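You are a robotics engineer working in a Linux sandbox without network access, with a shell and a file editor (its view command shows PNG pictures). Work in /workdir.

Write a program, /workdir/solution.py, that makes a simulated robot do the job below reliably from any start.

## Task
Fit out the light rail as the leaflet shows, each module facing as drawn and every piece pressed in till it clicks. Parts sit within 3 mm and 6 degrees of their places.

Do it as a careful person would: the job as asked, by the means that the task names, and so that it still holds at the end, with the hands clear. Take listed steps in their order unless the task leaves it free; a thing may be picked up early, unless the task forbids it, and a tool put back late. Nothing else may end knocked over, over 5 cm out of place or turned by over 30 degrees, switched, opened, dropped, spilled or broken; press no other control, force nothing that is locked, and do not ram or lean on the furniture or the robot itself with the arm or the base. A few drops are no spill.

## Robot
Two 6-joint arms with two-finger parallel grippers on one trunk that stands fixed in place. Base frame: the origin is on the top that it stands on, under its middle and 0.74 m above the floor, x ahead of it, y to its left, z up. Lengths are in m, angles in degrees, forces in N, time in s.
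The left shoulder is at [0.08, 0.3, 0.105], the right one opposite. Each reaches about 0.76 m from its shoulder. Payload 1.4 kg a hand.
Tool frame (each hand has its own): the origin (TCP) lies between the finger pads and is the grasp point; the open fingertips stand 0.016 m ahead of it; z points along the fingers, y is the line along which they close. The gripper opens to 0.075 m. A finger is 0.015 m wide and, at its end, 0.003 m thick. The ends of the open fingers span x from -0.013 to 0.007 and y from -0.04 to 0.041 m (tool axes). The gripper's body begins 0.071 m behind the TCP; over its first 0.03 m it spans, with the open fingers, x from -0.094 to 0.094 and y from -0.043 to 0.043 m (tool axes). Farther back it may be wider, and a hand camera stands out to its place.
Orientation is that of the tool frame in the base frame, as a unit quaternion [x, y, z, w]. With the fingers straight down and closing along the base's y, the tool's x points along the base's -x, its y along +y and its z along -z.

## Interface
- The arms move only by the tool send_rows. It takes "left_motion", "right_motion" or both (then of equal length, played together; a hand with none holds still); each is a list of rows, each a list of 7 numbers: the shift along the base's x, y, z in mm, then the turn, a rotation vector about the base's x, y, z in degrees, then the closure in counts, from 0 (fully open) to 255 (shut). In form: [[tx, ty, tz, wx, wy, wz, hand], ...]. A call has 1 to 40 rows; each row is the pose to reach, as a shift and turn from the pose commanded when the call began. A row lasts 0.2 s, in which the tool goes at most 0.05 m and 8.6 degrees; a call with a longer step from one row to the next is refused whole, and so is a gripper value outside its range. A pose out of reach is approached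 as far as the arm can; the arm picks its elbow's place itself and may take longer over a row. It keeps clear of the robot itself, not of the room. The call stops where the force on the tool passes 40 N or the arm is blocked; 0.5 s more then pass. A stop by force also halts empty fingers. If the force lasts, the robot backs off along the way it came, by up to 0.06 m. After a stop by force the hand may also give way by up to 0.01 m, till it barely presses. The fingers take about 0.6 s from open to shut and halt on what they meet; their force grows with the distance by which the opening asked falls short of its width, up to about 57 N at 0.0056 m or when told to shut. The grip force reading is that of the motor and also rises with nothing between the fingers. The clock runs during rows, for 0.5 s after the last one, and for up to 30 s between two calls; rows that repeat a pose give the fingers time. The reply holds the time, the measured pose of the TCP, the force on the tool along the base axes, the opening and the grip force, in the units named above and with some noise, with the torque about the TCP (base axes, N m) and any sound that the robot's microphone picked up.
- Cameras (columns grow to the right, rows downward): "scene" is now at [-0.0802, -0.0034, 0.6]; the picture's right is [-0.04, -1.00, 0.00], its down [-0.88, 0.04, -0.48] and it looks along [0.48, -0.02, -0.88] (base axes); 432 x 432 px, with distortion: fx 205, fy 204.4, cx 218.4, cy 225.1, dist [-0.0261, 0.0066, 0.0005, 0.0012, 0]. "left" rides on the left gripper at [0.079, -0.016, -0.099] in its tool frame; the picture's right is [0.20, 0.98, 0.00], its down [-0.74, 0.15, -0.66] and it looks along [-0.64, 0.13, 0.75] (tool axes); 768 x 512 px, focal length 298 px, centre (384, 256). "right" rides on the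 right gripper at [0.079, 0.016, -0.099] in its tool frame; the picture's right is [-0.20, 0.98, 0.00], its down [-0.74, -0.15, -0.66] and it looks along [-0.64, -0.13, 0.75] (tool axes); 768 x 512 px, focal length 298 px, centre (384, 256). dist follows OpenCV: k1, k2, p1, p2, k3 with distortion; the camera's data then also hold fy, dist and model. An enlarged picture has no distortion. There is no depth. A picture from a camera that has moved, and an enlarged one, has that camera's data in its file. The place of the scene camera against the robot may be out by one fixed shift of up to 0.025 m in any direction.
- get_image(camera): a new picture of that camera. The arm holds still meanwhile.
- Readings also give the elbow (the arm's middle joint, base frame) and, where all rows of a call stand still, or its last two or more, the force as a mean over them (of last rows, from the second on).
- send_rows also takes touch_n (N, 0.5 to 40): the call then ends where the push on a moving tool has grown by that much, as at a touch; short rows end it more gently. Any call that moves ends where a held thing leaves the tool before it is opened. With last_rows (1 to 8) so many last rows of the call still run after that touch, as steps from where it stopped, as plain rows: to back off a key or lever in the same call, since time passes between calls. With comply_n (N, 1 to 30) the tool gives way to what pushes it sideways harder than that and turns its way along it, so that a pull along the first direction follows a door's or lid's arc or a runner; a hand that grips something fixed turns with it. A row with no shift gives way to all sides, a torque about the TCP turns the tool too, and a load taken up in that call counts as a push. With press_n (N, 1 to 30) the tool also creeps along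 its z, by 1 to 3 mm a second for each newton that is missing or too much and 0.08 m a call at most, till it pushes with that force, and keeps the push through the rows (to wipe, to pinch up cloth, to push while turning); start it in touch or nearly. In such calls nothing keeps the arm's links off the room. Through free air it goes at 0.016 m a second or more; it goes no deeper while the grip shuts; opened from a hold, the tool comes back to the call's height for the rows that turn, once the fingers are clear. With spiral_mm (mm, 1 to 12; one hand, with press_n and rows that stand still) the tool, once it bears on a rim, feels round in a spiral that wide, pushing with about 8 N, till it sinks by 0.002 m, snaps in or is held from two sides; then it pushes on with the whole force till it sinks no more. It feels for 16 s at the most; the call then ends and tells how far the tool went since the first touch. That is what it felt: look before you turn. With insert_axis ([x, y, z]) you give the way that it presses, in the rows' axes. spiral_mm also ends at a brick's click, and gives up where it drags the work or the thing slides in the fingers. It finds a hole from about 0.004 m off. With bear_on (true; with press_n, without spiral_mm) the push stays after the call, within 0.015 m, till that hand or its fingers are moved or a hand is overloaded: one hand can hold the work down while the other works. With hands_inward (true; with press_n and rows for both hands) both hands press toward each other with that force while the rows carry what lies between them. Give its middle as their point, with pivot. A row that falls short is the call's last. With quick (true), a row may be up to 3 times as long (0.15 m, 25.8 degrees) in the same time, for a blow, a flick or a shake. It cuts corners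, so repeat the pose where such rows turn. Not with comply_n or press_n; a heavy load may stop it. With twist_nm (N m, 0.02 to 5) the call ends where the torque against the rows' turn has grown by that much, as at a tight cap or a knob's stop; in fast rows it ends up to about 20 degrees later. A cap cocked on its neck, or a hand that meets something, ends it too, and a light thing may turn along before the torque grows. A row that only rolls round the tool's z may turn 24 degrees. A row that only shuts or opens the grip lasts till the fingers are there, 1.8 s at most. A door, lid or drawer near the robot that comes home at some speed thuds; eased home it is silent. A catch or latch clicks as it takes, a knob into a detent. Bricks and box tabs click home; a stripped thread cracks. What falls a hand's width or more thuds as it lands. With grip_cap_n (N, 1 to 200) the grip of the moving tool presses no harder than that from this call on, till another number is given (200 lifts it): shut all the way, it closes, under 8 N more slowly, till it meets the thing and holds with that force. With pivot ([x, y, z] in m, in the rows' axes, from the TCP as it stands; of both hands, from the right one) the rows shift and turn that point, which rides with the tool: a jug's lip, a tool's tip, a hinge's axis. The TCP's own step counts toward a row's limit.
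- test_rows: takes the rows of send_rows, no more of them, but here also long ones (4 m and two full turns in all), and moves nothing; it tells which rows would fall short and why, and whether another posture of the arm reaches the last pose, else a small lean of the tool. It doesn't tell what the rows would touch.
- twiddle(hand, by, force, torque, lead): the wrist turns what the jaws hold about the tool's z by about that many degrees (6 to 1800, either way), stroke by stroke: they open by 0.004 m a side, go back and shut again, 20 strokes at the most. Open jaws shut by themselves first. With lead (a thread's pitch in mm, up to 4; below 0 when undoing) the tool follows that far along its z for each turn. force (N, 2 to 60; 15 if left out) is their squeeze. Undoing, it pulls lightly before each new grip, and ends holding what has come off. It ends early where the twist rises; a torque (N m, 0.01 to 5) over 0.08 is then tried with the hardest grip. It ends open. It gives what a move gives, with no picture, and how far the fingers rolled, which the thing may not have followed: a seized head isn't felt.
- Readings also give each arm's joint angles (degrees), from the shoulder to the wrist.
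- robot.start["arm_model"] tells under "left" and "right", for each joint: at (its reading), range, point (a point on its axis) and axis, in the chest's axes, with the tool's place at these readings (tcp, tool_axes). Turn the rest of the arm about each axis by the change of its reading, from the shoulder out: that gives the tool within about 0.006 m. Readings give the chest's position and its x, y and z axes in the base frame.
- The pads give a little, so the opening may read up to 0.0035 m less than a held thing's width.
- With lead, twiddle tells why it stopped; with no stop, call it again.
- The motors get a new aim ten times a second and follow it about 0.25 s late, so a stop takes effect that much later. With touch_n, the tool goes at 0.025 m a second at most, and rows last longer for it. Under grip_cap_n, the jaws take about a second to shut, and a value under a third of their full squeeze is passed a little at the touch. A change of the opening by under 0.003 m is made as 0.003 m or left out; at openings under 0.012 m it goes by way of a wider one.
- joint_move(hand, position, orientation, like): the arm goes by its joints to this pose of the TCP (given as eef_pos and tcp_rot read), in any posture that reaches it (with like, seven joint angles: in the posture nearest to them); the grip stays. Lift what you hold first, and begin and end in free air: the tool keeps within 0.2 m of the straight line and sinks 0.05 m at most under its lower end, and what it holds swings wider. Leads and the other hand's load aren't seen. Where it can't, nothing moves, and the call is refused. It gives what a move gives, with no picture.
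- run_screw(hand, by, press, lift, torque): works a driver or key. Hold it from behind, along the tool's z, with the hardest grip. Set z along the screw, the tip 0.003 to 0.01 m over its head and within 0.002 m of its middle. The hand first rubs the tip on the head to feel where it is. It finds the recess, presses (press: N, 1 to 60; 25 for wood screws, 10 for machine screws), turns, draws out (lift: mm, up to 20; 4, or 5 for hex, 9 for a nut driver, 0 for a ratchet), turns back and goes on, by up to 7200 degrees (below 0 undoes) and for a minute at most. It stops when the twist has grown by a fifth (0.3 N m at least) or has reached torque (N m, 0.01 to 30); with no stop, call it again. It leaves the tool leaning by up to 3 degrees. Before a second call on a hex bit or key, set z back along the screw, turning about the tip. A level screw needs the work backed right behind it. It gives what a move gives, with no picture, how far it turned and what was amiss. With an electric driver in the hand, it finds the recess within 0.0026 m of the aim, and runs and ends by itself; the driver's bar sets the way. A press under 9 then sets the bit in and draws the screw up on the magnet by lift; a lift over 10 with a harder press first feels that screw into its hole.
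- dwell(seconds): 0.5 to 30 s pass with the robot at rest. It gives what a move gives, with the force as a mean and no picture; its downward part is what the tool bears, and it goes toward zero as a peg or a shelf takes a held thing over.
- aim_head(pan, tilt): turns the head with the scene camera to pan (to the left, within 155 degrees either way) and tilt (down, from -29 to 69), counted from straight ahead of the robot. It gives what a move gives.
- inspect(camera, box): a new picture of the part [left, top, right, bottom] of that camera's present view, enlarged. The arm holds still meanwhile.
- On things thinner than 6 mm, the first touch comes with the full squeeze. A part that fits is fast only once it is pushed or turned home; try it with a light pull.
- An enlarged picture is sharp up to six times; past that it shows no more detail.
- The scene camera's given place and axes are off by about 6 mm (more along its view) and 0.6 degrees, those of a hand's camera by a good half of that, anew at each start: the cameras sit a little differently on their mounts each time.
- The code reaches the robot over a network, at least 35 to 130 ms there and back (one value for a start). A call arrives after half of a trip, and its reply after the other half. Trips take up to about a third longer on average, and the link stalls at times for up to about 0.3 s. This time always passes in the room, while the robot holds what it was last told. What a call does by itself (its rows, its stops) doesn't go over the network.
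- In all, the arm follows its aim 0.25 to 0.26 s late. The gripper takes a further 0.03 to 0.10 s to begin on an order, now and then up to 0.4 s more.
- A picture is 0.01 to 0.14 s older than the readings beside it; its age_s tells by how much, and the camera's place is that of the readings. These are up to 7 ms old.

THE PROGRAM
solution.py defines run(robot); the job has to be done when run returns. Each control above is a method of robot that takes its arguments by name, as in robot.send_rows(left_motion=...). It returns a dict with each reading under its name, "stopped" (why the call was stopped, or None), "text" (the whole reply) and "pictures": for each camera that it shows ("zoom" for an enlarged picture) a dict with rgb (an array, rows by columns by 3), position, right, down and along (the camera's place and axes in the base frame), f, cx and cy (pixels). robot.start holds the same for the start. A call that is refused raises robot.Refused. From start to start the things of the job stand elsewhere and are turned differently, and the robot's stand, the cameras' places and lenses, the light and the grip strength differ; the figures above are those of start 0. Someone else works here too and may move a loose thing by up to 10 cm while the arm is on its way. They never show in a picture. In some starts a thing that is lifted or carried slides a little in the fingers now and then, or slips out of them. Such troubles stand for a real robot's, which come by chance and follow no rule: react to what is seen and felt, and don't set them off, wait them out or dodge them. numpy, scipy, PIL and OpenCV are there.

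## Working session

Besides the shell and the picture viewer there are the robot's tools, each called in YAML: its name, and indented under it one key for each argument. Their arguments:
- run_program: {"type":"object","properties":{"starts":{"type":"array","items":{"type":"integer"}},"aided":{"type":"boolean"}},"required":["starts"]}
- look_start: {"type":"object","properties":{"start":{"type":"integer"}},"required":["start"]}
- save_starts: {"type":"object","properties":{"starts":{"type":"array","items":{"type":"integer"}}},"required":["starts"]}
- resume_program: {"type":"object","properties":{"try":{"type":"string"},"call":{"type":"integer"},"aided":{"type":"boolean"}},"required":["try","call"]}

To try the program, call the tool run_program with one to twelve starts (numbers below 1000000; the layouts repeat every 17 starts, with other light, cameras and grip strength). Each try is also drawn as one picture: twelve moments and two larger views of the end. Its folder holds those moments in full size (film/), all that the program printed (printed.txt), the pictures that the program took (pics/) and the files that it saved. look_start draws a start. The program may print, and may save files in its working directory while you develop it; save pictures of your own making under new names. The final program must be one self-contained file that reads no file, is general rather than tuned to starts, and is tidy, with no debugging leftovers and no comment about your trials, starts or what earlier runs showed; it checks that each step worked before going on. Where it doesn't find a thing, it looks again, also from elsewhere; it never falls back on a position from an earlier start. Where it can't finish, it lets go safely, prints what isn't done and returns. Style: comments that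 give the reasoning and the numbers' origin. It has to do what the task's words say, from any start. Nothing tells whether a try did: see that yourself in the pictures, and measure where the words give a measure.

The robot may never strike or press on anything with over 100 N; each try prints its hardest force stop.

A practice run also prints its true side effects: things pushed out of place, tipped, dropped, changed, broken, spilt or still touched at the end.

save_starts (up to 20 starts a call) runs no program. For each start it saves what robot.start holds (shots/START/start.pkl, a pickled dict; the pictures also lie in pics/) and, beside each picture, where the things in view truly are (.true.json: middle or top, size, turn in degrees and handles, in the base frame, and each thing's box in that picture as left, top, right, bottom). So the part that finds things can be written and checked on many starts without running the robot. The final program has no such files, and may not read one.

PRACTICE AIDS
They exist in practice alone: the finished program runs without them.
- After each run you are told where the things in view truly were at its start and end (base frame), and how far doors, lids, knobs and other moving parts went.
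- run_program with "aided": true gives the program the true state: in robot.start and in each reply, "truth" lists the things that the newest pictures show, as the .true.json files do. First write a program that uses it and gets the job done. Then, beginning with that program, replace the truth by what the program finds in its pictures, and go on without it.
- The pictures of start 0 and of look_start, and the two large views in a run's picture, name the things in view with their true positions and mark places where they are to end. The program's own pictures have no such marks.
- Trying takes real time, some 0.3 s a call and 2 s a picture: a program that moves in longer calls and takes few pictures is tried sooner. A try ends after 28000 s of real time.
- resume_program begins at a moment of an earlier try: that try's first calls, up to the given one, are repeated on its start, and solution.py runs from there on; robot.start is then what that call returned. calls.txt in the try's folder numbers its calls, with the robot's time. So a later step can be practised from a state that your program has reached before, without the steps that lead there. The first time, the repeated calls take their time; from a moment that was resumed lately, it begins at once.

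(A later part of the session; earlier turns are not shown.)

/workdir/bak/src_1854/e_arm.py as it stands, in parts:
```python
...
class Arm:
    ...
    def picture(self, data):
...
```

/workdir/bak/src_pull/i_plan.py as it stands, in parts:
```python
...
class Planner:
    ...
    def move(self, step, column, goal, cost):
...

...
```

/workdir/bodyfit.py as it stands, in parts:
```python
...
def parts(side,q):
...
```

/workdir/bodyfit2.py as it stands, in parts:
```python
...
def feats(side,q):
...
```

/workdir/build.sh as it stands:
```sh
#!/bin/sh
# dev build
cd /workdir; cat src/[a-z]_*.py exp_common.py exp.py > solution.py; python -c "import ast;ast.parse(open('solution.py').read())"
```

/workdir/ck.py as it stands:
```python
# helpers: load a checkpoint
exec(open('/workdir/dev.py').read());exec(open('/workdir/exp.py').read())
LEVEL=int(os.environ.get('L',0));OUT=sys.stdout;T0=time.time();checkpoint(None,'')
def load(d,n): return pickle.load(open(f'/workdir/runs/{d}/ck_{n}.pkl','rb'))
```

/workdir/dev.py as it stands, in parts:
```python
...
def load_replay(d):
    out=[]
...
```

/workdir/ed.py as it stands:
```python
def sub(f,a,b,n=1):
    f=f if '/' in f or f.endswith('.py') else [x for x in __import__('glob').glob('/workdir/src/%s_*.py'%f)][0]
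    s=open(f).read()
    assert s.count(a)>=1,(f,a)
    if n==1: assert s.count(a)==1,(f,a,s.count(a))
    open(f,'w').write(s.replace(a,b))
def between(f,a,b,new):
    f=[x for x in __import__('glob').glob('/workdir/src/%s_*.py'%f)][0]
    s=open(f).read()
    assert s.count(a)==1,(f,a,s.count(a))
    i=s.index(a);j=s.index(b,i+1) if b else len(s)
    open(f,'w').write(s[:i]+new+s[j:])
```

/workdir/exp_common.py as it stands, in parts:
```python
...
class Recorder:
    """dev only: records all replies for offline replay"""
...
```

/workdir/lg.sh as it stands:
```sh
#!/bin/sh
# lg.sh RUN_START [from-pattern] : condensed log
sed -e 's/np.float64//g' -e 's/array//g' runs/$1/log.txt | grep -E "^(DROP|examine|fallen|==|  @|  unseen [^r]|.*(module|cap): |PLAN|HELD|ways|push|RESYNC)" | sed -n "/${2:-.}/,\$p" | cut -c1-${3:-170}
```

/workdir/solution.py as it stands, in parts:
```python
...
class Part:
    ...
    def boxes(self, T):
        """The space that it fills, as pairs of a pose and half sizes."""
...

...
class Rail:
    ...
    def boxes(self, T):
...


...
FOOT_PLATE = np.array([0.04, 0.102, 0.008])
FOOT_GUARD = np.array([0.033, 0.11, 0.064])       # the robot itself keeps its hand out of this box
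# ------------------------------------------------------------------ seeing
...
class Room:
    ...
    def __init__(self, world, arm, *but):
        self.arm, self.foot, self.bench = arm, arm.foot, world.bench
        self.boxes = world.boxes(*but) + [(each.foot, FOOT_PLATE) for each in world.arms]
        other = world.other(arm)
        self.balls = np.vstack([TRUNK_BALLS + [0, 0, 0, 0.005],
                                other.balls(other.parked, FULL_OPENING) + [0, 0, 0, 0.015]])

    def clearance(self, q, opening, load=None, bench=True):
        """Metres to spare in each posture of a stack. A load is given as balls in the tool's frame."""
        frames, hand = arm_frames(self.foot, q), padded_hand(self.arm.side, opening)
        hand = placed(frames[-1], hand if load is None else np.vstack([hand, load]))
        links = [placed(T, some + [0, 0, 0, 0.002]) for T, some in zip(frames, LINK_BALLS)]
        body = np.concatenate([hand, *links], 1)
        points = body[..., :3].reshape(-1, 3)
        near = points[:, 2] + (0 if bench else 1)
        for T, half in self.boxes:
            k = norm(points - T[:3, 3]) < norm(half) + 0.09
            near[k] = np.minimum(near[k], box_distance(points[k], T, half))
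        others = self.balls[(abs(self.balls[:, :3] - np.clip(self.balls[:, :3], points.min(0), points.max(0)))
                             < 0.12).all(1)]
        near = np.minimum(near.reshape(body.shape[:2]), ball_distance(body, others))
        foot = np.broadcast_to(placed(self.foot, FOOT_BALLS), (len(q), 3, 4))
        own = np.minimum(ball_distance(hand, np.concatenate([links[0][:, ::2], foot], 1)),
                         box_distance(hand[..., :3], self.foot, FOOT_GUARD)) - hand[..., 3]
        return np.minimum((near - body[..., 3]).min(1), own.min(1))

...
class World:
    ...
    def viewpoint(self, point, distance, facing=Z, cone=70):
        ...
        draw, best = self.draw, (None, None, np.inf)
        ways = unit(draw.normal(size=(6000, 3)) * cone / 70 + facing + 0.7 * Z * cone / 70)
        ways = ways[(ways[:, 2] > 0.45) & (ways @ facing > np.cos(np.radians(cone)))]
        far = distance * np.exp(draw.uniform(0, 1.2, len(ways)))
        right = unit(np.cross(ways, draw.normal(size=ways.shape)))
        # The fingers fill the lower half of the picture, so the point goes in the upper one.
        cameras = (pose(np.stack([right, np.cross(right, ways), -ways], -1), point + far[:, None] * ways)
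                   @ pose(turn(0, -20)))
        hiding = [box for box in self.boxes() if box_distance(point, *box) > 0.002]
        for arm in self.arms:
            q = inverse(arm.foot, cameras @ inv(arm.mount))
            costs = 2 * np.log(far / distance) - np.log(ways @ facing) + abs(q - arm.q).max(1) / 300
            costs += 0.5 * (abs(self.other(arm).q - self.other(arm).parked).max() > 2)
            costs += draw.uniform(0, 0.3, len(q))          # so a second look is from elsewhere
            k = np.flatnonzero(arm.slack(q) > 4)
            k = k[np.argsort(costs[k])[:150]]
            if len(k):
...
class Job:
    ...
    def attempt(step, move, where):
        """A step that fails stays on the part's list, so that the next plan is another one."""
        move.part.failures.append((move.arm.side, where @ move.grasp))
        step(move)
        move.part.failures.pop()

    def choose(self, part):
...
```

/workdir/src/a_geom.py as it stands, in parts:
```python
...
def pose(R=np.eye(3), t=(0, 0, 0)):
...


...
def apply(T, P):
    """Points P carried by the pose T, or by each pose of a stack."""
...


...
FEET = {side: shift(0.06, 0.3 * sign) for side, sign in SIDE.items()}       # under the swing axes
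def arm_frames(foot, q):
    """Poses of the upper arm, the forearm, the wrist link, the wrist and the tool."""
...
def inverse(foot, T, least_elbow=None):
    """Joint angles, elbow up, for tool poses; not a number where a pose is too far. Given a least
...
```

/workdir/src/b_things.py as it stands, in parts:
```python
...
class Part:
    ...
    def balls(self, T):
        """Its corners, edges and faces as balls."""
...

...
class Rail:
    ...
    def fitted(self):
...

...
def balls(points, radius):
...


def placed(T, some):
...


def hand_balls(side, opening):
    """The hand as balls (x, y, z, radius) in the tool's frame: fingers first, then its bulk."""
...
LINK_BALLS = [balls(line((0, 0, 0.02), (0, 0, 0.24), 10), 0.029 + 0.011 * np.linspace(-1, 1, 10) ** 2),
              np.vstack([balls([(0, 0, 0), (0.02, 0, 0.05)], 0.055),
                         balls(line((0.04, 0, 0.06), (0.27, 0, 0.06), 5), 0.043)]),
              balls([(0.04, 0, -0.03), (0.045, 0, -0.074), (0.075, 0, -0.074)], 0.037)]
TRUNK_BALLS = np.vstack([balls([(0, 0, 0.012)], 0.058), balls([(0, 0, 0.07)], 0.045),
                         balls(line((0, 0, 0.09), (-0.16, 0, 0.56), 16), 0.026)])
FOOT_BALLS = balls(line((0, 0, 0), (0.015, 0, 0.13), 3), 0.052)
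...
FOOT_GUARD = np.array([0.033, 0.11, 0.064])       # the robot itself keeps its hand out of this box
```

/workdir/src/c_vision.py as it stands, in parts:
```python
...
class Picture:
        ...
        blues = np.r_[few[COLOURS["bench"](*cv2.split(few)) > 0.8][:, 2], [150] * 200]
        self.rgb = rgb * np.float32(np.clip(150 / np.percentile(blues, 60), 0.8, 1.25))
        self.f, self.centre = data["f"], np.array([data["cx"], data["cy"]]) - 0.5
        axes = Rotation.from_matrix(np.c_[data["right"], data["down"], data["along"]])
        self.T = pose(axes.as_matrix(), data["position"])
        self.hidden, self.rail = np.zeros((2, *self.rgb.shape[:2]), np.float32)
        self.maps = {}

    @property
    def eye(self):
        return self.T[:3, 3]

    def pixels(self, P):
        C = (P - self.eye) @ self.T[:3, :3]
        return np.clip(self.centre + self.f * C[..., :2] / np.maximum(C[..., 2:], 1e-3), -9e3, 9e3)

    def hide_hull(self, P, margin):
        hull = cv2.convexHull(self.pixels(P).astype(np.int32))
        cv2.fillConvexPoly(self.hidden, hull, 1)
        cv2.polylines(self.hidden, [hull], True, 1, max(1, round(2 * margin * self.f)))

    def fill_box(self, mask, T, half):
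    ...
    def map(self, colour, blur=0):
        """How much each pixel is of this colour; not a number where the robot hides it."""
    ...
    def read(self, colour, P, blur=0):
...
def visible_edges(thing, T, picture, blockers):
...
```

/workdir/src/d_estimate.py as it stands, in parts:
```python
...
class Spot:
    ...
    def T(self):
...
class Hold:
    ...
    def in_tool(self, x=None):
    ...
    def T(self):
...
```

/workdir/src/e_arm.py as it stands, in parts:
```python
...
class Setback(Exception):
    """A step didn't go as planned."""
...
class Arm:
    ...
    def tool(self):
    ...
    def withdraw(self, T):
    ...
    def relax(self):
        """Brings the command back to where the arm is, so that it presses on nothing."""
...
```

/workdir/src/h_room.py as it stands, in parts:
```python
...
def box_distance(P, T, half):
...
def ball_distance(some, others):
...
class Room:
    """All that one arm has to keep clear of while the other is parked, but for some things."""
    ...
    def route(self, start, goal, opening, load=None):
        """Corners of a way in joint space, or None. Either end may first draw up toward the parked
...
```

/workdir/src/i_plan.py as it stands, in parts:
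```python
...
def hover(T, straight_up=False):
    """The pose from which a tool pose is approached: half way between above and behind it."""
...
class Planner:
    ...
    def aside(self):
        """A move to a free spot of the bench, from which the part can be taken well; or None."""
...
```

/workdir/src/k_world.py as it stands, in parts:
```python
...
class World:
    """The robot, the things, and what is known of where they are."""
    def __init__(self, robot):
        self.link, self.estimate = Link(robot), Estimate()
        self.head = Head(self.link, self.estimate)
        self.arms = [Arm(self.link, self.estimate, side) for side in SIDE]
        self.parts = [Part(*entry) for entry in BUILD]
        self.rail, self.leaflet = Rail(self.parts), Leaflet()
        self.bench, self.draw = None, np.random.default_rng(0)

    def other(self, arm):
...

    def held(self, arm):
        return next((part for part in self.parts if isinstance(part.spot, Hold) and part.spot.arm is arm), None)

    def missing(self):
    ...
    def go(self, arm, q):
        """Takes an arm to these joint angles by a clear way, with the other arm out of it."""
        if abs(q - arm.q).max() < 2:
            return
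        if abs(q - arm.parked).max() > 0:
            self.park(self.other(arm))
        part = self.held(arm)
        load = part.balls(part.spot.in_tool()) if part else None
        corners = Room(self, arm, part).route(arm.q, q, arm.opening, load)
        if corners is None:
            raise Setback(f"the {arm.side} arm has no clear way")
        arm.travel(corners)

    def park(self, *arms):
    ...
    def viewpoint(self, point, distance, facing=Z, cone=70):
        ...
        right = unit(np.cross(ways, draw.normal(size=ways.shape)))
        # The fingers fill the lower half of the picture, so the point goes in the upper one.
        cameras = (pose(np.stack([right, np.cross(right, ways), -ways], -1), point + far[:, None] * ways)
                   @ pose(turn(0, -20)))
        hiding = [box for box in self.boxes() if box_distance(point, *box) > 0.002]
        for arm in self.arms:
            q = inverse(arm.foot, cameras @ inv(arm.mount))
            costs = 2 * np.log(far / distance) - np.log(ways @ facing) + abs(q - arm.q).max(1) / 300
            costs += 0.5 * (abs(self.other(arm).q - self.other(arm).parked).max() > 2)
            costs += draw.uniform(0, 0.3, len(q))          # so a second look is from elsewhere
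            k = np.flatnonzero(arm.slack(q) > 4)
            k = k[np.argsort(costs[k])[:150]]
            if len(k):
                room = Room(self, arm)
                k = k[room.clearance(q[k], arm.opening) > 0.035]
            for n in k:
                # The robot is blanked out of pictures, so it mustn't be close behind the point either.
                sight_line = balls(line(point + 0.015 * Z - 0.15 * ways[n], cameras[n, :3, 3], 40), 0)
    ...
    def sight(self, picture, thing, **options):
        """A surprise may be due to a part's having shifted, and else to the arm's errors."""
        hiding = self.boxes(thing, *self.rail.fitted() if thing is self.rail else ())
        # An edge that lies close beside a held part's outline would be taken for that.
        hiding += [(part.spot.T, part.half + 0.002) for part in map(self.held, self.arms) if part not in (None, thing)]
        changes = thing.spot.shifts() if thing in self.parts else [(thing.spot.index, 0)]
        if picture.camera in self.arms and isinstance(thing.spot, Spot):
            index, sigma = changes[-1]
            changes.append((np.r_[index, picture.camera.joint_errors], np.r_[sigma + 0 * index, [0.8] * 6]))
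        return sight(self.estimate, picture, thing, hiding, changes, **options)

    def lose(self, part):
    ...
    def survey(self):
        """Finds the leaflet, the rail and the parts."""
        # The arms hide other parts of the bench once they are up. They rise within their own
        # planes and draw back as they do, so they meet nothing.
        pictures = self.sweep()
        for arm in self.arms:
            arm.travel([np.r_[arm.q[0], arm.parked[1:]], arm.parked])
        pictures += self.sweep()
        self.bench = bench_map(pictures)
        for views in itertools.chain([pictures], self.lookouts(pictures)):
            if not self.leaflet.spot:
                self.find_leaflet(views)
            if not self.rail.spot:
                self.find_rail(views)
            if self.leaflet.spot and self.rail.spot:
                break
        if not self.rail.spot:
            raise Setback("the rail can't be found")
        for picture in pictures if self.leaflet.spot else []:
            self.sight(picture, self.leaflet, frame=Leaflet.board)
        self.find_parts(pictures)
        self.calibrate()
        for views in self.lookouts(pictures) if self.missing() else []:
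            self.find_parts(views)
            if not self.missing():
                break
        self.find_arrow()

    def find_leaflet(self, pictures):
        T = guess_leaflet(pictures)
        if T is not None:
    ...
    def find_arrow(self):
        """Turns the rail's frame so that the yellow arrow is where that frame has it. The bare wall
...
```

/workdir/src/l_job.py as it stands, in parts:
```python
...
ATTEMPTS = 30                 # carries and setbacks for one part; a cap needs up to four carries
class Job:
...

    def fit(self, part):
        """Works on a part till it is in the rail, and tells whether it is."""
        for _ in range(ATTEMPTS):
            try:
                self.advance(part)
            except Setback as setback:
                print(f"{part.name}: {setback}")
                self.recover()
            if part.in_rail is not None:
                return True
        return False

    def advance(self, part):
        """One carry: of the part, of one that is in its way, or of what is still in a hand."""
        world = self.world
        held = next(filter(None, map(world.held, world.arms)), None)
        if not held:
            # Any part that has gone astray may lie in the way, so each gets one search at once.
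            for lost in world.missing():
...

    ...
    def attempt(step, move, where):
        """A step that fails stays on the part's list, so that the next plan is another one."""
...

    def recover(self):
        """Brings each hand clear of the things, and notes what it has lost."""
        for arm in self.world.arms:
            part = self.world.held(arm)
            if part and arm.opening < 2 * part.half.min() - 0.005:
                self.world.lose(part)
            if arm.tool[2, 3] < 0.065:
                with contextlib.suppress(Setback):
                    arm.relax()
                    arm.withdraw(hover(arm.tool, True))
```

```bash
cd /workdir && cat cmd.py | head -20; cat > /tmp/r.py <<'EOF'
import pickle,sys,numpy as np
f=open('/workdir/runs/%s/replay.pkl'%sys.argv[1],'rb');n=-1;want=set(map(int,sys.argv[2:]))
while True:
    try: name,a,r=pickle.load(f)
    except EOFError: break
    n+='refused' not in r
    if n in want:
        print(n,name,{k:(len(v),np.round(v[-1],1).tolist()) if isinstance(v,list) and isinstance(v[0],list) else v for k,v in a.items()})
        print('   ',r.get('stopped'),'|',[l for l in r.get('text','').split('\n') if not any(k in l for k in('torque','chest','head pan','truth','gripper_w','grasp_f','tcp_rot','clock'))][:12])
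EOF
cp /tmp/r.py rr.py; python rr.py 039_start96 188 189 193 204 | cut -c1-900
```

```text
# python cmd.py RUN side a b : true commands against readings
exec(open('/workdir/dev.py').read())
np.set_printoptions(precision=2,suppress=True,linewidth=200)
L=load_replay(glob.glob('/workdir/runs/'+sys.argv[1])[0]);side=sys.argv[2];a,b=map(int,sys.argv[3:5])
rp=lambda r:pose(Rotation.from_quat(r[side+'_tcp_rot']).as_matrix(),r[side+'_eef_pos'])
C=rp(L[0][2])
for k,(n,ar,r) in enumerate(L[:b+1]):
    if n=='send_rows' and side+'_motion' in ar and 'text' in r:
        rows=np.array(ar[side+'_motion']);P=pose(Rotation.from_rotvec(rows[:,3:6],degrees=True).as_matrix()@C[:3,:3],C[:3,3]+rows[:,:3]/1000);C=P[-1]
        if k>=a:
            qc=inverse(FEET[side],P,0);q=inverse(FEET[side],rp(r),0)
            print(k,len(rows),'q',q.round(1),'read-cmd',q-qc[-1],'last step',(qc[-1]-qc[max(len(qc)-3,0)])[1:4],'dxyz',((rp(r)-C)[:3,3]*1000).round(1),'F',r[side+'_ft_force'],[l[:60] for l in r['text'].split('\n') if 'short' in l or 'reach' in l or 'stop' in l])
188 get_image {'camera': 'left'}
    None | ['taken']
189 send_rows {'left_motion': (6, [9.0, -8.4, -25.5, 0.4, 0.1, -0.6, 3.0])}
    None | ['left_eef_pos: [0.0995, -0.1781, 0.0798]', 'left_ft_force: [0.0, 1.9, 1.2]', 'left_joint angles: [94.7, 19.6, 0.0, 104.7, 12.8, 127.7, 42.6]', 'left_elbow: [0.0511, 0.1921, 0.3539]', "left hand out of reach, approached as far as the arm can: row 2 (row 2: the arm would meet the robot's body; short by 0.006 m and 0.0 degrees)", 'right_eef_pos: [0.2497, -0.5257, 0.3373]', 'right_ft_force: [-0.1, 1.7, -2.8]', 'right_joint angles: [-50.1, -7.5, 0.0, 66.6, 78.4, 89.7, 0.3]', 'right_elbow: [0.0509, -0.2891, 0.367]', "left joints allow a turn about the tool's z of: [0.0, -70.0]"]
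193 send_rows {'left_motion': (4, [7.9, -5.3, -28.8, 0.7, -0.1, -0.5, 3.0])}
    None | ['left_eef_pos: [0.095, -0.1699, 0.0816]', 'left_ft_force: [-0.8, 0.9, 1.7]', 'left_joint angles: [93.8, 20.2, 0.0, 99.2, 23.6, 123.4, 43.3]', 'left_elbow: [0.053, 0.189, 0.3532]', "left hand out of reach, approached as far as the arm can: row 2 (row 2: the arm would meet the robot's body; short by 0.01 m and 0.0 degrees)", 'right_eef_pos: [0.2496, -0.5258, 0.3375]', 'right_ft_force: [0.1, 0.8, -2.2]', 'right_joint angles: [-50.1, -7.5, 0.0, 66.5, 78.4, 89.7, 0.3]', 'right_elbow: [0.0509, -0.2891, 0.367]', "left joints allow a turn about the tool's z of: [0.0, -70.0]"]
204 send_rows {'left_motion': (4, [9.4, -7.1, -24.1, 0.5, -0.5, -0.2, 3.0])}
    None | ['left_eef_pos: [0.0985, -0.1654, 0.0786]', 'left_ft_force: [-0.5, 0.1, 1.2]', 'left_joint angles: [94.8, 18.5, 0.0, 104.6, 17.0, 127.3, 42.7]', 'left_elbow: [0.051, 0.1962, 0.3551]', "left hand out of reach, approached as far as the arm can: row 2 (row 2: the arm would meet the robot's body; short by 0.007 m and 0.0 degrees)", 'right_eef_pos: [0.2486, -0.5237, 0.3368]', 'right_ft_force: [-0.8, 0.3, -0.9]', 'right_joint angles: [-49.8, -7.7, 0.0, 66.7, 78.7, 90.3, 0.6]', 'right_elbow: [0.0501, -0.2879, 0.367]', "left joints allow a turn about the tool's z of: [0.0, -70.0]"]
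```

```bash
cd /workdir && cat exp_body.py; cat bodyfit4.py | head -50; ls runs/*/body*.pkl 2>/dev/null
```

```text
def run(robot):
    link=Link(robot);est=Estimate();arms=[Arm(link,est,s) for s in SIDE];out=[]
    print([(j['range']) for j in robot.start['arm_model']['left']['joints']] if 'joints' in robot.start['arm_model']['left'] else robot.start['arm_model']['left'])
    for a in arms: a.travel([np.r_[a.q[0],a.parked[1:]]-[0,0,0,8,0,0],a.parked-[0,0,0,8,0,0]])
    rng=np.random.default_rng(0)
    for it in range(420):
        a=arms[it%2];s=SIDE[a.side]
        while True:
            kind=it//2%3
            if kind<2:
                ang=rng.uniform(-20,150)*s;r=rng.uniform(0.0,0.14);p=np.r_[turn(2,ang)[:2,0]*r,rng.choice([0.02,0.03,0.06,0.1,0.2])]
            else:
                ang=rng.uniform(-130,130);r=rng.uniform(0.03,0.13);p=a.foot[:3,3]+np.r_[turn(2,ang)[:2,0]*r,rng.choice([0.02,0.03,0.06])]
            R=turn(2,rng.uniform(-180,180))@turn(1,rng.uniform(-50,50))@DOWN
            qb=inverse(a.foot,pose(R,p))
            if slack(qb)<8: continue
            qa=qb.copy()
            if kind<2: qa[0]=-30*s
            else: qa=np.r_[qb[0],10,90,70,qb[4:]]
            if kind==2 and qb[0]*s<-60: continue
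            break
        path=np.vstack([np.linspace(a.q,qa,9)[1:],np.linspace(qa,qb,33)[1:]])
        P=a.given(path);turns=Rotation.from_matrix(P[:,:3,:3]@a.aim[:3,:3].T).as_rotvec(degrees=True)
        if norm(turns).max()>170: continue
        rows=[[*map(float,1000*(T[:3,3]-a.aim[:3,3])),*map(float,w),0] for T,w in zip(P,turns)]
        try: r=robot.test_rows(**{a.side+'_motion':rows})
        except robot.Refused as e: print(e);continue
        out.append((a.side,path,r['text']))
    pickle.dump(out,open('body.pkl','wb'))
    for o in out[:3]: print(o[2][:400])
src=open('/workdir/bodyfit2.py').read().split("free=np")[0];exec(src)
from scipy.optimize import differential_evolution
bad=[(s,p[k]) for s,p,k in D if k is not None and feats(s,p[k:k+1])[0,0]>20]
free=[(s,q) for s,p,k in D for q in (p[max(8,k-3):k] if k is not None else p[-3:])]
free=[(s,q) for s,q in free if feats(s,q[None])[0,1]<120]
def pts(L):
    out=[];up=[]
    for s,q in L:
        P=parts(s,q[None]);h=np.concatenate([P['fing'],P['bulk'],P['link']],1)[0];h[:,:3]-=FEET[s][:3,3];out.append(h)
        f=feats(s,q[None])[0];up.append(min(f[1],f[3])/1000)
    return np.array(out),np.array(up)
Hb,ub=pts(bad);Hf,uf=pts(free)
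def d(x,H,u):
    return np.minimum((box_distance(H[...,:3],shift(x[0]),x[1:4])-H[...,3]).min(1),u-x[4])
def f(x): return (np.maximum(d(x,Hb,ub)+.001,0).sum()+np.maximum(.001-d(x,Hf,uf),0).sum())
r=differential_evolution(f,[(-.03,.03),(.02,.1),(.05,.15),(0.0,.12),(-.03,.03)],seed=0,maxiter=40,popsize=10,tol=1e-3)
np.set_printoptions(precision=4)
print(r.x,r.fun,(d(r.x,Hb,ub)>0).sum(),(d(r.x,Hf,uf)<0).sum(),np.sort(d(r.x,Hb,ub))[-10:],np.sort(d(r.x,Hf,uf))[:10])
runs/027_start36/body.pkl
```

```bash
cd /workdir && cat bodyfit2.py | head -40; cat > /tmp/b.py <<'EOF'
exec(open('/workdir/ck.py').read())
for q in ([94.7,19.6,104.7,12.8,127.7-90,42.6],):
  pass
L=load_replay('/workdir/runs/039_start96')
rp=lambda r,side='left':pose(Rotation.from_quat(r[side+'_tcp_rot']).as_matrix(),r[side+'_eef_pos'])
for k in (189,193,204):
    q=inverse(FEET['left'],rp(L[k][2]),0);fr=arm_frames(FEET['left'],q)
    print(q)
    for n,b in zip(('upper','fore','link','hand'),[*[placed(T,s) for T,s in zip(fr,LINK_BALLS)],placed(fr[-1],np.vstack(hand_balls('left',0.074)))]):
        d=ball_distance(b,TRUNK_BALLS)-b[:,3];i=d.argmin();print('  ',n,(d[i]*1000).round(),b[i]*1000, 'guard',((box_distance(b[:,:3],FEET['right'],FOOT_GUARD)-b[:,3]).min()*1000).round(), 'footballs',((ball_distance(b,placed(FEET['right'],FOOT_BALLS))-b[:,3]).min()*1000).round())
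EOF
OMP_NUM_THREADS=1 python /tmp/b.py
```

```text
src=open('/workdir/bodyfit.py').read().split("if __name__")[0];exec(src)
def feats(side,q):
    P=parts(side,q);hand=np.concatenate([P['fing'],P['bulk'],P['link']],1);body=np.concatenate(list(P.values()),1)
    r=hand[...,3]
    d={'trunk':(ball_distance(body,TRUNK_BALLS)-body[...,3]).min(1),
       'foot':(ball_distance(hand,placed(FEET[side],FOOT_BALLS))-r).min(1),
       'plate':(box_distance(hand[...,:3],FEET[side],FOOT_PLATE)-r).min(1),
       'up':(ball_distance(hand,P['up'])-r).min(1),
       'fore':(ball_distance(np.concatenate([P['fing'],P['bulk'][:,:9],P['bulk'][:,-1:]],1),P['fore'])-np.concatenate([P['fing'],P['bulk'][:,:9],P['bulk'][:,-1:]],1)[...,3]).min(1),
       'z':(hand[...,2]-r).min(1)}
    return np.array(list(d.values())).T*1000
free=np.vstack([feats(s,p[8:k] if k is not None else p[8:]) for s,p,k in D if k is None or k>8])
print('free min',free.min(0).round(), np.percentile(free,1,axis=0).round())
bad=np.array([feats(s,p[k:k+1])[0] for s,p,k in D if k is not None]);qs=np.array([p[k] for s,p,k in D if k is not None])
ex=bad[:,:4].min(1)
for i in np.argsort(-ex)[:40]: print(bad[i].round(),qs[i].round())
for j,n in enumerate(['trunk','foot','plate','up']):
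    k=bad[:,:4].argmin(1)==j
    if k.any(): print(n,k.sum(),np.percentile(bad[k,j],[0,25,50,75,90,100]).round())
[-94.68  19.52 104.74  12.75  37.8   42.58]
   upper 172.0 [ 52.12 203.8  320.84  40.  ] guard 425.0 footballs 455.0
   fore 29.0 [ 34.84  -7.09 290.26  43.  ] guard 204.0 footballs 207.0
   link 63.0 [ 27.81 -92.89 270.82  37.  ] guard 152.0 footballs 133.0
   hand 41.0 [ -19.53 -100.79   74.86   17.  ] guard 7.0 footballs 32.0
[-93.86  20.24  99.3   23.47  33.47  43.32]
   upper 170.0 [ 53.32 200.99 319.86  40.  ] guard 425.0 footballs 452.0
   fore 39.0 [ 38.75 -15.08 305.78  43.  ] guard 214.0 footballs 208.0
   link 76.0 [  32.81 -103.16  284.18   37.  ] guard 159.0 footballs 131.0
   hand 33.0 [-21.83 -89.76  91.44  17.  ] guard 7.0 footballs 39.0
[-94.78  18.47 104.75  16.85  37.32  42.55]
   upper 176.0 [ 52.28 207.78 322.21  40.  ] guard 426.0 footballs 459.0
   fore 29.0 [ 31.39 -41.94 270.29  43.  ] guard 211.0 footballs 212.0
   link 61.0 [ 27.37 -90.03 274.06  37.  ] guard 155.0 footballs 135.0
   hand 28.0 [-19.94 -87.05  78.04  17.  ] guard 4.0 footballs 44.0
```

```bash
cd /workdir && cat > /tmp/e3.py <<'EOF'
exec(open('/workdir/ed.py').read())
sub('h','''        own = np.minimum(ball_distance(hand, np.concatenate([links[0][:, ::2], foot], 1)),
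                         box_distance(hand[..., :3], self.foot, FOOT_GUARD)) - hand[..., 3]
''','''        own = np.min([ball_distance(hand, np.concatenate([links[0][:, ::2], foot], 1)),
                      *(box_distance(hand[..., :3], T, FOOT_GUARD) for T in self.feet)], 0) - hand[..., 3]
''')
sub('h','''        self.boxes = world.boxes(*but) + [(each.foot, FOOT_PLATE) for each in world.arms]
''','''        self.feet = [each.foot for each in world.arms]
        self.boxes = world.boxes(*but) + [(T, FOOT_PLATE) for T in self.feet]
''')
sub('b','keeps its hand out of this box','keeps its hands out of this box')
sub('k','if box_distance(point, *box) > 0.002]','if box_distance(point, *box) > 0.006]')
sub('l','''        move.part.failures.pop()
''','''        if move.part.way_known:
            move.part.failures.pop()
''')
sub('l','''        """A step that fails stays on the part's list, so that the next plan is another one."""
''','''        """A step stays on the part's list, so that the next plan is another one, if it fails or if it
        only serves to get a look at the part."""
''')
EOF
python /tmp/e3.py; ./build.sh; cat exp_drop2.py >> solution.py; ls runs/039_start92/ck* runs/039_start96/ck*; echo /workdir/runs/039_start96/ck_174.pkl > resume.txt
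```

```text
runs/039_start92/ck_1013.pkl
runs/039_start92/ck_103.pkl
runs/039_start92/ck_220.pkl
runs/039_start92/ck_249.pkl
runs/039_start92/ck_268.pkl
runs/039_start92/ck_357.pkl
runs/039_start92/ck_380.pkl
runs/039_start92/ck_461.pkl
runs/039_start92/ck_498.pkl
runs/039_start92/ck_523.pkl
runs/039_start92/ck_84.pkl
runs/039_start96/ck_146.pkl
runs/039_start96/ck_174.pkl
runs/039_start96/ck_313.pkl
runs/039_start96/ck_63.pkl
runs/039_start96/ck_96.pkl
```

resume_program:
  try: "039_start96"
  call: 174
  aided: true

```text
start 96: the program ran to its end; ended at 546 s after 182 calls; force stops 0; side effects: none; picture: runs/040_start96/film.png
truly, at the start (base frame, m): feed module middle [0.321, -0.093, 0.013], turned -8.0 degrees; red light module middle [0.296, -0.003, 0.016], turned 62.0 degrees; white light module middle [0.384, -0.011, 0.016], turned 9.0 degrees; yellow light module middle [0.168, 0.037, 0.016], turned -88.0 degrees; purple light module middle [0.325, 0.092, 0.016], turned 89.0 degrees; end cap middle [0.413, 0.145, 0.011], turned -29.0 degrees; end cap middle [0.355, -0.468, 0.011], turned 124.0 degrees; light rail leaflet middle [0.581, -0.015, 0.133], turned -85.0 degrees
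truly, at the end (base frame, m): feed module middle [0.235, 0.055, 0.021], turned -90.0 degrees; green light module middle [0.235, -0.007, 0.024], turned -90.0 degrees; red light module middle [0.13, -0.193, 0.02], turned 49.0 degrees; white light module middle [0.384, -0.011, 0.016], turned 9.0 degrees; yellow light module middle [0.168, 0.037, 0.016], turned -88.0 degrees; purple light module middle [0.325, 0.092, 0.016], turned 89.0 degrees; end cap middle [0.413, 0.145, 0.011], turned -29.0 degrees; end cap middle [0.355, -0.468, 0.011], turned 124.0 degrees
NOT DONE {'the right arm stopped: out of reach': 28, 'no grasp leads to its seat': 2} real 163
```

```bash
cd /workdir && ./lg.sh 040_start96 . | head -24; python rr.py 040_start96 $(seq 10 24) | grep -o "^[0-9]* [a-z_]*\|right_eef_pos[^]]*\|right_joint[^]]*\|out of reach[^]]*" | cut -c1-220 | tail -32
```

```text
examine red module [ 0.13 -0.19  0.01] [((1.0), 55, ([ 117.67, -189.4 ,   22.28]), 90), ((0.92), 49, ([ 117.11, -189.57,   21.81]), 91)]
fallen True [0.00 2.28 0.00 | 0.47 0.00 -0.65]
PLAN red module right False 6.4 tilt -38 -38 elbow [141. 147.]
  @call 189
red module: the right arm stopped: out of reach
PLAN red module right False 8.0 tilt -38 -38 elbow [141. 147.]
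  @call 195
red module: the right arm stopped: out of reach
PLAN red module right False 9.4 tilt -42 -42 elbow [140. 137.]
  @call 199
red module: the right arm stopped: out of reach
PLAN red module right False 10.9 tilt -38 -38 elbow [141. 147.]
  @call 203
red module: the right arm stopped: out of reach
PLAN red module right False 12.3 tilt -42 -42 elbow [140. 137.]
  @call 209
red module: the right arm stopped: out of reach
PLAN red module right False 13.8 tilt -38 -38 elbow [141. 147.]
  @call 213
red module: the right arm stopped: out of reach
PLAN red module right False 15.2 tilt -42 -42 elbow [140. 137.]
  @call 219
red module: the right arm stopped: out of reach
PLAN red module right False 16.9 tilt -38 -38 elbow [141. 147.]
right_eef_pos: [0.1406, -0.1996, 0.0618
right_joint angles: [7.2, -0.7, 0.0, 137.0, 72.8, 66.4, 34.6
17 send_rows
 
right_eef_pos: [0.1393, -0.2006, 0.1099
right_joint angles: [6.9, -5.8, 0.0, 130.0, 85.6, 66.5, 34.3
18 send_rows
 
right_eef_pos: [0.1464, -0.2051, 0.0871
right_joint angles: [4.4, -2.0, 0.0, 132.6, 80.0, 66.6, 32.4
19 get_image
 
20 send_rows
 
right_eef_pos: [0.1408, -0.2022, 0.0671
right_joint angles: [5.4, -0.2, 0.0, 136.4, 74.6, 65.9, 33.1
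out of reach, approached as far as the arm can: row 4 (row 4: the arm would meet the robot's body; short by 0.005 m and 0.0 degrees)", "right joints allow a turn about the tool's z of: [30.0, -50.0
21 dwell
 
right_eef_pos: [0.1408, -0.2022, 0.0671
right_joint angles: [5.4, -0.2, 0.0, 136.4, 74.6, 65.9, 33.1
22 send_rows
 
right_eef_pos: [0.1496, -0.2059, 0.0848
right_joint angles: [3.2, 2.1, 0.0, 131.8, 80.3, 65.5, 30.2
23 get_image
 
24 send_rows
 
right_eef_pos: [0.1412, -0.2023, 0.0658
right_joint angles: [4.4, 3.5, 0.0, 135.9, 75.0, 64.9, 31.2
out of reach, approached as far as the arm can: row 4 (row 4: the arm would meet the robot's body; short by 0.004 m and 0.0 degrees)", "right joints allow a turn about the tool's z of: [30.0, -50.0
```

```bash
cd /workdir && cat > /tmp/b.py <<'EOF'
exec(open('/workdir/ck.py').read())
L=load_replay('/workdir/runs/040_start96');s='right'
rp=lambda r,side=s:pose(Rotation.from_quat(r[side+'_tcp_rot']).as_matrix(),r[side+'_eef_pos'])
for k,(n,a,r) in enumerate(L[:40]):
  if 'out of reach' in r.get('text',''):
    q=inverse(FEET[s],rp(r),0);fr=arm_frames(FEET[s],q)
    print(q)
    links=[placed(T,x) for T,x in zip(fr,LINK_BALLS)]
    for n,b in zip(('link','fing','bulk'),[links[2],*[placed(fr[-1],x) for x in hand_balls(s,0.074)]]):
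        def m(d): d=d-b[:,3];return (d.min()*1000).round(),((b[d.argmin(),:3]-FEET[s][:3,3])*1000).round()
        print('  ',n,'guard',*m(box_distance(b[:,:3],FEET[s],FOOT_GUARD)),'foot',*m(ball_distance(b,placed(FEET[s],FOOT_BALLS))),'upper',*m(ball_distance(b,links[0])))
EOF
OMP_NUM_THREADS=1 python /tmp/b.py | head -16
```

```text
[  7.15  -0.76 137.03  72.77  23.67 -34.64]
   link guard 177.0 [231.  29. 147.] foot 135.0 [231.  29. 147.] upper 136.0 [231.  29. 147.]
   fing guard 14.0 [49. 75. 52.] foot 12.0 [ 76.  34. 107.] upper 23.0 [ 76.  34. 107.]
   bulk guard 74.0 [103.  44. 119.] foot 34.0 [103.  44. 119.] upper 40.0 [103.  44. 119.]
[  5.36  -0.27 136.43  74.6   24.12 -33.01]
   link guard 178.0 [232.  22. 147.] foot 135.0 [232.  22. 147.] upper 136.0 [232.  22. 147.]
   fing guard 14.0 [49. 73. 58.] foot 10.0 [ 76.  31. 111.] upper 20.0 [ 76.  31. 111.]
   bulk guard 77.0 [104.  40. 122.] foot 33.0 [104.  40. 122.] upper 38.0 [104.  40. 122.]
[  4.4    3.49 135.87  75.12  25.09 -31.23]
   link guard 178.0 [236.  18. 135.] foot 136.0 [236.  18. 135.] upper 137.0 [236.  18. 135.]
   fing guard 14.0 [48. 73. 58.] foot 12.0 [ 78.  30. 108.] upper 21.0 [ 78.  30. 108.]
   bulk guard 77.0 [107.  38. 118.] foot 35.0 [107.  38. 118.] upper 39.0 [107.  38. 118.]
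[  5.75  -0.27 136.37  74.47  24.37 -33.22]
   link guard 179.0 [232.  23. 147.] foot 135.0 [232.  23. 147.] upper 136.0 [232.  23. 147.]
   fing guard 14.0 [49. 75. 58.] foot 11.0 [ 76.  32. 111.] upper 21.0 [ 76.  32. 111.]
   bulk guard 77.0 [104.  41. 122.] foot 34.0 [104.  41. 122.] upper 39.0 [104.  41. 122.]
```

```bash
cd /workdir && cat > /tmp/b2.py <<'EOF'
src=open('/workdir/bodyfit2.py').read().split("free=np")[0];exec(src)
def F(s,q):
    P=parts(s,q);hand=np.concatenate([P['fing'],P['bulk']],1)
    g=(box_distance(hand[...,:3],FEET[s],FOOT_GUARD)-hand[...,3]).min(1)*1000
    return np.c_[feats(s,q),g]
free=np.vstack([F(s,p[8:k] if k is not None else p[8:]) for s,p,k in D if k is None or k>8])
bad=np.array([F(s,p[k:k+1])[0] for s,p,k in D if k is not None])
print('free foot',np.sort(free[:,1])[:25].round());print('free up',np.sort(free[:,3])[:25].round());print('free guard',np.sort(free[:,6])[:25].round());print('free trunk',np.sort(free[:,0])[:25].round())
b=bad[(bad[:,[0,1,3,6]].min(1)>1)]
print(len(bad));print(b[:,[0,1,3,6]].round().astype(int).tolist())
EOF
OMP_NUM_THREADS=1 python /tmp/b2.py
```

```text
Counter({"the arm would meet the robot's body": 252})
free foot [-11.  -8.  -8.  -7.  -6.  -2.  -2.  -2.  -2.  -2.  -2.  -1.  -1.  -1.  -0.  -0.  -0.   0.   1.   1.   1.   1.   1.   1.   2.]
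free up [-1. -1. -0. -0. -0.  1.  1.  1.  2.  3.  3.  3.  4.  4.  4.  4.  4.  4.  4.  4.  4.  4.  4.  4.  4.]
free guard [-11.  -8.  -8.  -7.  -7.  -7.  -6.  -6.  -5.  -5.  -5.  -5.  -5.  -4.  -4.  -4.  -4.  -4.  -4.  -4.  -4.  -4.  -3.  -3.  -3.]
free trunk [-16. -16. -15. -15. -13. -12. -12. -12. -11. -11. -11. -10. -10. -10. -10. -10.  -9.  -9.  -9.  -9.  -9.  -8.  -8.  -8.  -8.]
252
[[3, 149, 150, 88], [136, 1, 28, 42], [182, 6, 31, 6], [1, 148, 133, 92], [159, 4, 17, 21], [207, 4, 32, 40], [218, 2, 20, 28], [221, 2, 1, 25], [196, 4, 3, 53], [156, 15, 17, 3], [171, 5, 13, 13], [178, 5, 17, 37], [224, 16, 16, 12], [194, 5, 4, 27], [164, 4, 34, 16], [221, 13, 7, 14], [153, 5, 8, 10], [146, 3, 27, 31], [210, 11, 4, 55], [151, 20, 8, 23], [181, 9, 9, 16], [219, 26, 9, 5], [192, 3, 30, 39], [237, 18, 6, 47], [12, 56, 86, 1], [195, 39, 40, 6], [186, 4, 40, 18], [105, 4, 16, 12], [233, 23, 4, 22], [155, 4, 1, 61]]
```

```bash
cd /workdir && rm -f resume.txt && cat > /tmp/e4.py <<'EOF'
exec(open('/workdir/ed.py').read())
between('l','    def fit(self, part):','    def advance(','''    def persist(self, step, done, attempts):
        """Repeats a step till its aim is reached, and tells whether it is."""
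        for _ in range(attempts):
            if done():
                break
            try:
                step()
            except (Setback, np.linalg.LinAlgError) as setback:
                print(f"Setback: {setback}")
                self.recover()
        return done()

    def fit(self, part):
        return self.persist(lambda: self.advance(part), lambda: part.in_rail is not None, ATTEMPTS)

    def finish(self):
        """Lays down what is still in a hand, and takes both arms clear of everything."""
        world = self.world

        def lay_down():
            move = self.aside(world.held())
            self.attempt(self.put_down, move, move.goal)

        if not self.persist(lay_down, lambda: not world.held(), 5):
            print(f"The {world.held().name} is still in a hand: there was no safe place to let go of it.")
        for arm in world.arms if world.bench is not None else []:
            self.persist(lambda: world.park(arm), lambda: arm.is_parked, 3)

''')
sub('l','''        held = next(filter(None, map(world.held, world.arms)), None)
''','''        held = world.held()
''')
between('l','    def recover(self):',None,'''    def recover(self):
        """Notes what has left the fingers, and brings each hand clear of the things."""
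        part = self.world.held()
        if part and part.spot.arm.opening < 2 * part.half.min() - 0.005:
            self.world.lose(part)
        for arm in self.world.arms:
            if arm.tool[2, 3] < 0.065:
                with contextlib.suppress(Setback):
                    arm.relax()
                    arm.withdraw(hover(arm.tool, True))


def run(robot):
    world = World(robot)
    job = Job(world)
    if job.persist(world.survey, lambda: world.surveyed, 3):
        for part in world.parts:
            if not job.fit(part):           # the later parts mustn't go in before it
                break
    job.finish()
    left = [part.name for part in world.parts if part.in_rail is None]
    print("Not fitted: " + ", ".join(left) + "." if left else "All eight parts have snapped into the rail.")
''')
sub('k','''    def held(self, arm):
        return next((part for part in self.parts if isinstance(part.spot, Hold) and part.spot.arm is arm), None)
''','''    def held(self):
        """The part that is in a hand, if any. The arms take turns, so there is never a second."""
        return next((part for part in self.parts if isinstance(part.spot, Hold)), None)
''')
sub('k','''        part = self.held(arm)
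        load = part.balls(part.spot.in_tool()) if part else None
        corners = Room(self, arm, part).route(arm.q, q, arm.opening, load)
''','''        part = self.held()
        load = part.balls(part.spot.in_tool()) if part and part.spot.arm is arm else None
        corners = Room(self, arm, part).route(arm.q, q, arm.opening, load)
''')
sub('k','''        hiding += [(part.spot.T, part.half + 0.002) for part in map(self.held, self.arms) if part not in (None, thing)]
''','''        hiding += [(part.spot.T, part.half + 0.002) for part in [self.held()] if part not in (None, thing)]
''')
sub('k','''            costs += 0.5 * (abs(self.other(arm).q - self.other(arm).parked).max() > 2)
''','''            costs += 0.5 * (not self.other(arm).is_parked)
''')
sub('k','''        self.bench, self.draw = None, np.random.default_rng(0)
''','''        self.bench, self.surveyed, self.draw = None, False, np.random.default_rng(0)
''')
sub('k','''        self.find_arrow()

''','''        self.find_arrow()
        self.surveyed = True

''')
sub('e','''    @property
    def sent(self):''','''    @property
    def is_parked(self):
        return abs(self.q - self.parked).max() < 2

    @property
    def sent(self):''')
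EOF
python /tmp/e4.py; grep -n "held(" src/*.py; cat > exp.py <<'EOF'
import sys,types,os
def tilt(T): return round(np.degrees(np.arccos(-T[2,2].clip(-1,1)))*-np.sign(T[2,0]))
def checkpoint(w,tag):
    m=sys.modules.setdefault('sol',types.ModuleType('sol'))
    for k,v in list(globals().items()):
        if isinstance(v,type) and v.__module__ in (World.__module__,'sol'): v.__module__='sol';setattr(m,k,v)
    if w is None: return
    r=w.link.robot;w.link.robot=None
    if type(r.robot).__name__!='Fake': pickle.dump(w,open('ck_%d.pkl'%r.n,'wb'))
    w.link.robot=r;print('== %s call %d clock %.0f real %.0f'%(tag,r.n,w.link.readings['clock'],time.time()-T0))
def overlay(w,picture,k=1):
    im=cv2.resize(np.ascontiguousarray(picture.rgb[...,::-1].clip(0,255).astype(np.uint8)),None,fx=k,fy=k,interpolation=cv2.INTER_CUBIC)
    for t in (*w.parts,w.rail,w.leaflet):
        if t.spot:
            e=visible_edges(t,t.spot.T,picture,w.boxes(t,*w.rail.fitted() if t is w.rail else ()))
            if len(e['at']):
                for u in picture.pixels(apply(t.spot.T,e['at'])): cv2.circle(im,tuple(((u+.5)*k-.5).round().astype(int).tolist()),1,(0,255,0) if t is w.rail else (255,0,255),-1)
    return im
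_sight=World.sight
def _s(self,picture,thing,**o):
    r=_sight(self,picture,thing,**o)
    if not r and thing is not self.leaflet:
        print('  unseen',thing.name,CALLS[0])
        if type(self.link.robot.robot).__name__!='Fake': cv2.imwrite('fail_%d_%s.jpg'%(CALLS[0],thing.name.split()[0]),overlay(self,picture,2))
    return r
World.sight=_s
def run(robot):
    global T0,OUT
    OUT=sys.stdout
    if type(robot).__name__!='Fake': sys.stdout=open('log.txt','w',buffering=1)
    T0=time.time();checkpoint(None,'')
    cfg=open('/workdir/resume.txt').read().split() if os.path.exists('/workdir/resume.txt') else []
    if cfg:
        w=pickle.load(open(cfg[0],'rb'));w.link.robot=Recorder(robot);w.link.robot.n=int(cfg[0].split('_')[-1][:-4])
    else:
        w=World(Recorder(robot))
        Job(w).persist(w.survey,lambda:w.surveyed,3);checkpoint(w,'survey')
    go_on(w)
def go_on(w):
    job=Job(w)
    for part in w.parts:
        if part.in_rail is None:
            ok=job.fit(part);checkpoint(w,part.name+' '+str(ok))
            if not ok: break
    job.finish()
    summary(w)
def summary(w):
    import collections
    sys.stdout=OUT
    print('DONE' if all(p.in_rail is not None for p in w.parts) else 'NOT DONE',dict(collections.Counter(SETBACKS)),'real',round(time.time()-T0))
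SETBACKS=[]
_i=Setback.__init__
def _init(s,m): _i(s,m);SETBACKS.append(m[:45]);print('  @call',CALLS[0])
Setback.__init__=_init
EOF
sed -i 's/|\.\*(module|cap): |/|Setback|/' lg.sh; ./build.sh; du -sh runs; df -h /workdir | tail -1
```

```text
src/k_world.py:27:    def held(self):
src/k_world.py:42:        part = self.held()
src/k_world.py:118:        hiding += [(part.spot.T, part.half + 0.002) for part in [self.held()] if part not in (None, thing)]
src/l_job.py:31:            move = self.aside(world.held())
src/l_job.py:34:        if not self.persist(lay_down, lambda: not world.held(), 5):
src/l_job.py:35:            print(f"The {world.held().name} is still in a hand: there was no safe place to let go of it.")
src/l_job.py:42:        held = world.held()
src/l_job.py:234:        part = self.world.held()
11G	runs
/dev/vda        252G   13G   69G  16% /
```

run_program:
  starts: [86,98,85,94]
  aided: true

```text
start 86: the program ran to its end; ended at 919 s after 614 calls; force stops 1, the hardest at 40 N; side effects: none; picture: runs/041_start86/film.png
truly, at the start (base frame, m): feed module middle [0.698, 0.454, 0.013], turned 132.0 degrees; green light module middle [0.65, 0.261, 0.016], turned 127.0 degrees; red light module middle [0.123, -0.017, 0.016], turned 100.0 degrees; white light module middle [0.35, 0.262, 0.016], turned 165.0 degrees; yellow light module middle [0.367, -0.14, 0.016], turned 67.0 degrees; purple light module middle [0.251, -0.243, 0.016], turned 64.0 degrees; end cap middle [0.155, 0.079, 0.011], turned 67.0 degrees; end cap middle [0.325, 0.157, 0.011], turned 96.0 degrees; light rail leaflet middle [0.301, 0.507, 0.133], turned 52.0 degrees
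truly, at the end (base frame, m): feed module middle [0.36, 0.056, 0.021], turned 45.0 degrees; green light module middle [0.405, 0.101, 0.024], turned 45.0 degrees; red light module middle [0.448, 0.144, 0.024], turned 45.0 degrees; white light module middle [0.492, 0.188, 0.025], turned 45.0 degrees; yellow light module middle [0.536, 0.232, 0.024], turned 45.0 degrees; purple light module middle [0.58, 0.276, 0.024], turned 45.0 degrees; end cap middle [0.33, 0.026, 0.023], turned -135.0 degrees; end cap middle [0.611, 0.306, 0.024], turned -135.0 degrees; light rail leaflet middle [0.282, 0.528, 0.133], turned 45.0 degrees
DONE {"the second end cap isn't where it was": 1, 'the right arm stopped: stopped in row 4 (righ': 1, "it isn't seen in the fingers": 6} real 520

start 98: the program ran to its end; ended at 715 s after 481 calls; force stops 1, the hardest at 40 N; side effects: none; picture: runs/041_start98/film.png
truly, at the start (base frame, m): feed module middle [0.106, 0.027, 0.013], turned 47.0 degrees; green light module middle [0.199, 0.0, 0.016], turned -119.0 degrees; red light module middle [0.548, 0.502, 0.016], turned 82.0 degrees; white light module middle [0.486, 0.209, 0.016], turned 97.0 degrees; yellow light module middle [0.327, 0.283, 0.016], turned -141.0 degrees; purple light module middle [0.636, 0.391, 0.016], turned -35.0 degrees; end cap middle [0.724, 0.439, 0.011], turned 176.0 degrees; end cap middle [0.39, 0.106, 0.011], turned 166.0 degrees; light rail leaflet middle [0.568, 0.011, 0.133], turned -128.0 degrees
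truly, at the end (base frame, m): feed module middle [0.488, 0.367, 0.021], turned -135.0 degrees; green light module middle [0.444, 0.324, 0.024], turned -135.0 degrees; red light module middle [0.4, 0.28, 0.024], turned -135.0 degrees; white light module middle [0.357, 0.236, 0.024], turned -135.0 degrees; yellow light module middle [0.312, 0.192, 0.024], turned -135.0 degrees; purple light module middle [0.268, 0.148, 0.024], turned -135.0 degrees; end cap middle [0.238, 0.118, 0.023], turned -135.0 degrees; end cap middle [0.519, 0.399, 0.023], turned 45.0 degrees
DONE {"the green module isn't where it was": 1, 'the left arm stopped: stopped in row 4 (left ': 1} real 400

start 85: the program ran to its end; ended at 874 s after 598 calls; force stops 0; side effects: none; picture: runs/041_start85/film.png
truly, at the start (base frame, m): feed module middle [0.735, 0.383, 0.013], turned 100.0 degrees; green light module middle [0.541, 0.495, 0.016], turned -39.0 degrees; red light module middle [0.315, -0.045, 0.016], turned 165.0 degrees; white light module middle [0.284, 0.225, 0.016], turned 48.0 degrees; yellow light module middle [0.115, 0.045, 0.016], turned 155.0 degrees; purple light module middle [0.163, -0.184, 0.016], turned -179.0 degrees; end cap middle [0.24, 0.146, 0.011], turned 100.0 degrees; end cap middle [0.163, 0.184, 0.011], turned 19.0 degrees; light rail leaflet middle [0.266, 0.544, 0.133], turned 36.0 degrees
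truly, at the end (base frame, m): feed module middle [0.29, 0.127, 0.021], turned 45.0 degrees; green light module middle [0.334, 0.171, 0.024], turned 45.0 degrees; red light module middle [0.377, 0.215, 0.024], turned 45.0 degrees; white light module middle [0.421, 0.258, 0.024], turned 45.0 degrees; yellow light module middle [0.465, 0.303, 0.024], turned 45.0 degrees; purple light module middle [0.509, 0.347, 0.024], turned 45.0 degrees; end cap middle [0.54, 0.377, 0.023], turned -135.0 degrees; end cap middle [0.259, 0.096, 0.023], turned 45.0 degrees; light rail leaflet middle [0.266, 0.544, 0.133], turned 36.0 degrees
DONE {'the left arm stopped: stopped in row 6 (left ': 1, 'the left arm stopped: stopped in row 5 (left ': 2} real 487

start 94: the program ran to its end; ended at 692 s after 489 calls; force stops 0; side effects: none; picture: runs/041_start94/film.png
truly, at the start (base frame, m): feed module middle [0.264, 0.038, 0.013], turned -30.0 degrees; green light module middle [0.337, -0.062, 0.016], turned 143.0 degrees; red light module middle [0.624, 0.449, 0.016], turned -159.0 degrees; white light module middle [0.056, 0.109, 0.016], turned 73.0 degrees; yellow light module middle [0.598, 0.669, 0.016], turned -44.0 degrees; purple light module middle [0.348, 0.328, 0.016], turned 144.0 degrees; end cap middle [0.425, 0.413, 0.011], turned -54.0 degrees; end cap middle [0.525, 0.278, 0.011], turned -93.0 degrees; light rail leaflet middle [0.645, 0.064, 0.133], turned -154.0 degrees
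truly, at the end (base frame, m): feed module middle [0.488, 0.368, 0.021], turned -135.0 degrees; green light module middle [0.444, 0.324, 0.024], turned -135.0 degrees; red light module middle [0.4, 0.28, 0.024], turned -135.0 degrees; white light module middle [0.357, 0.236, 0.024], turned -135.0 degrees; yellow light module middle [0.313, 0.192, 0.024], turned -135.0 degrees; purple light module middle [0.269, 0.149, 0.024], turned -135.0 degrees; end cap middle [0.238, 0.118, 0.023], turned 45.0 degrees; end cap middle [0.519, 0.399, 0.023], turned -135.0 degrees
DONE {'the left arm stopped: stopped in row 25 (left': 1} real 407
```

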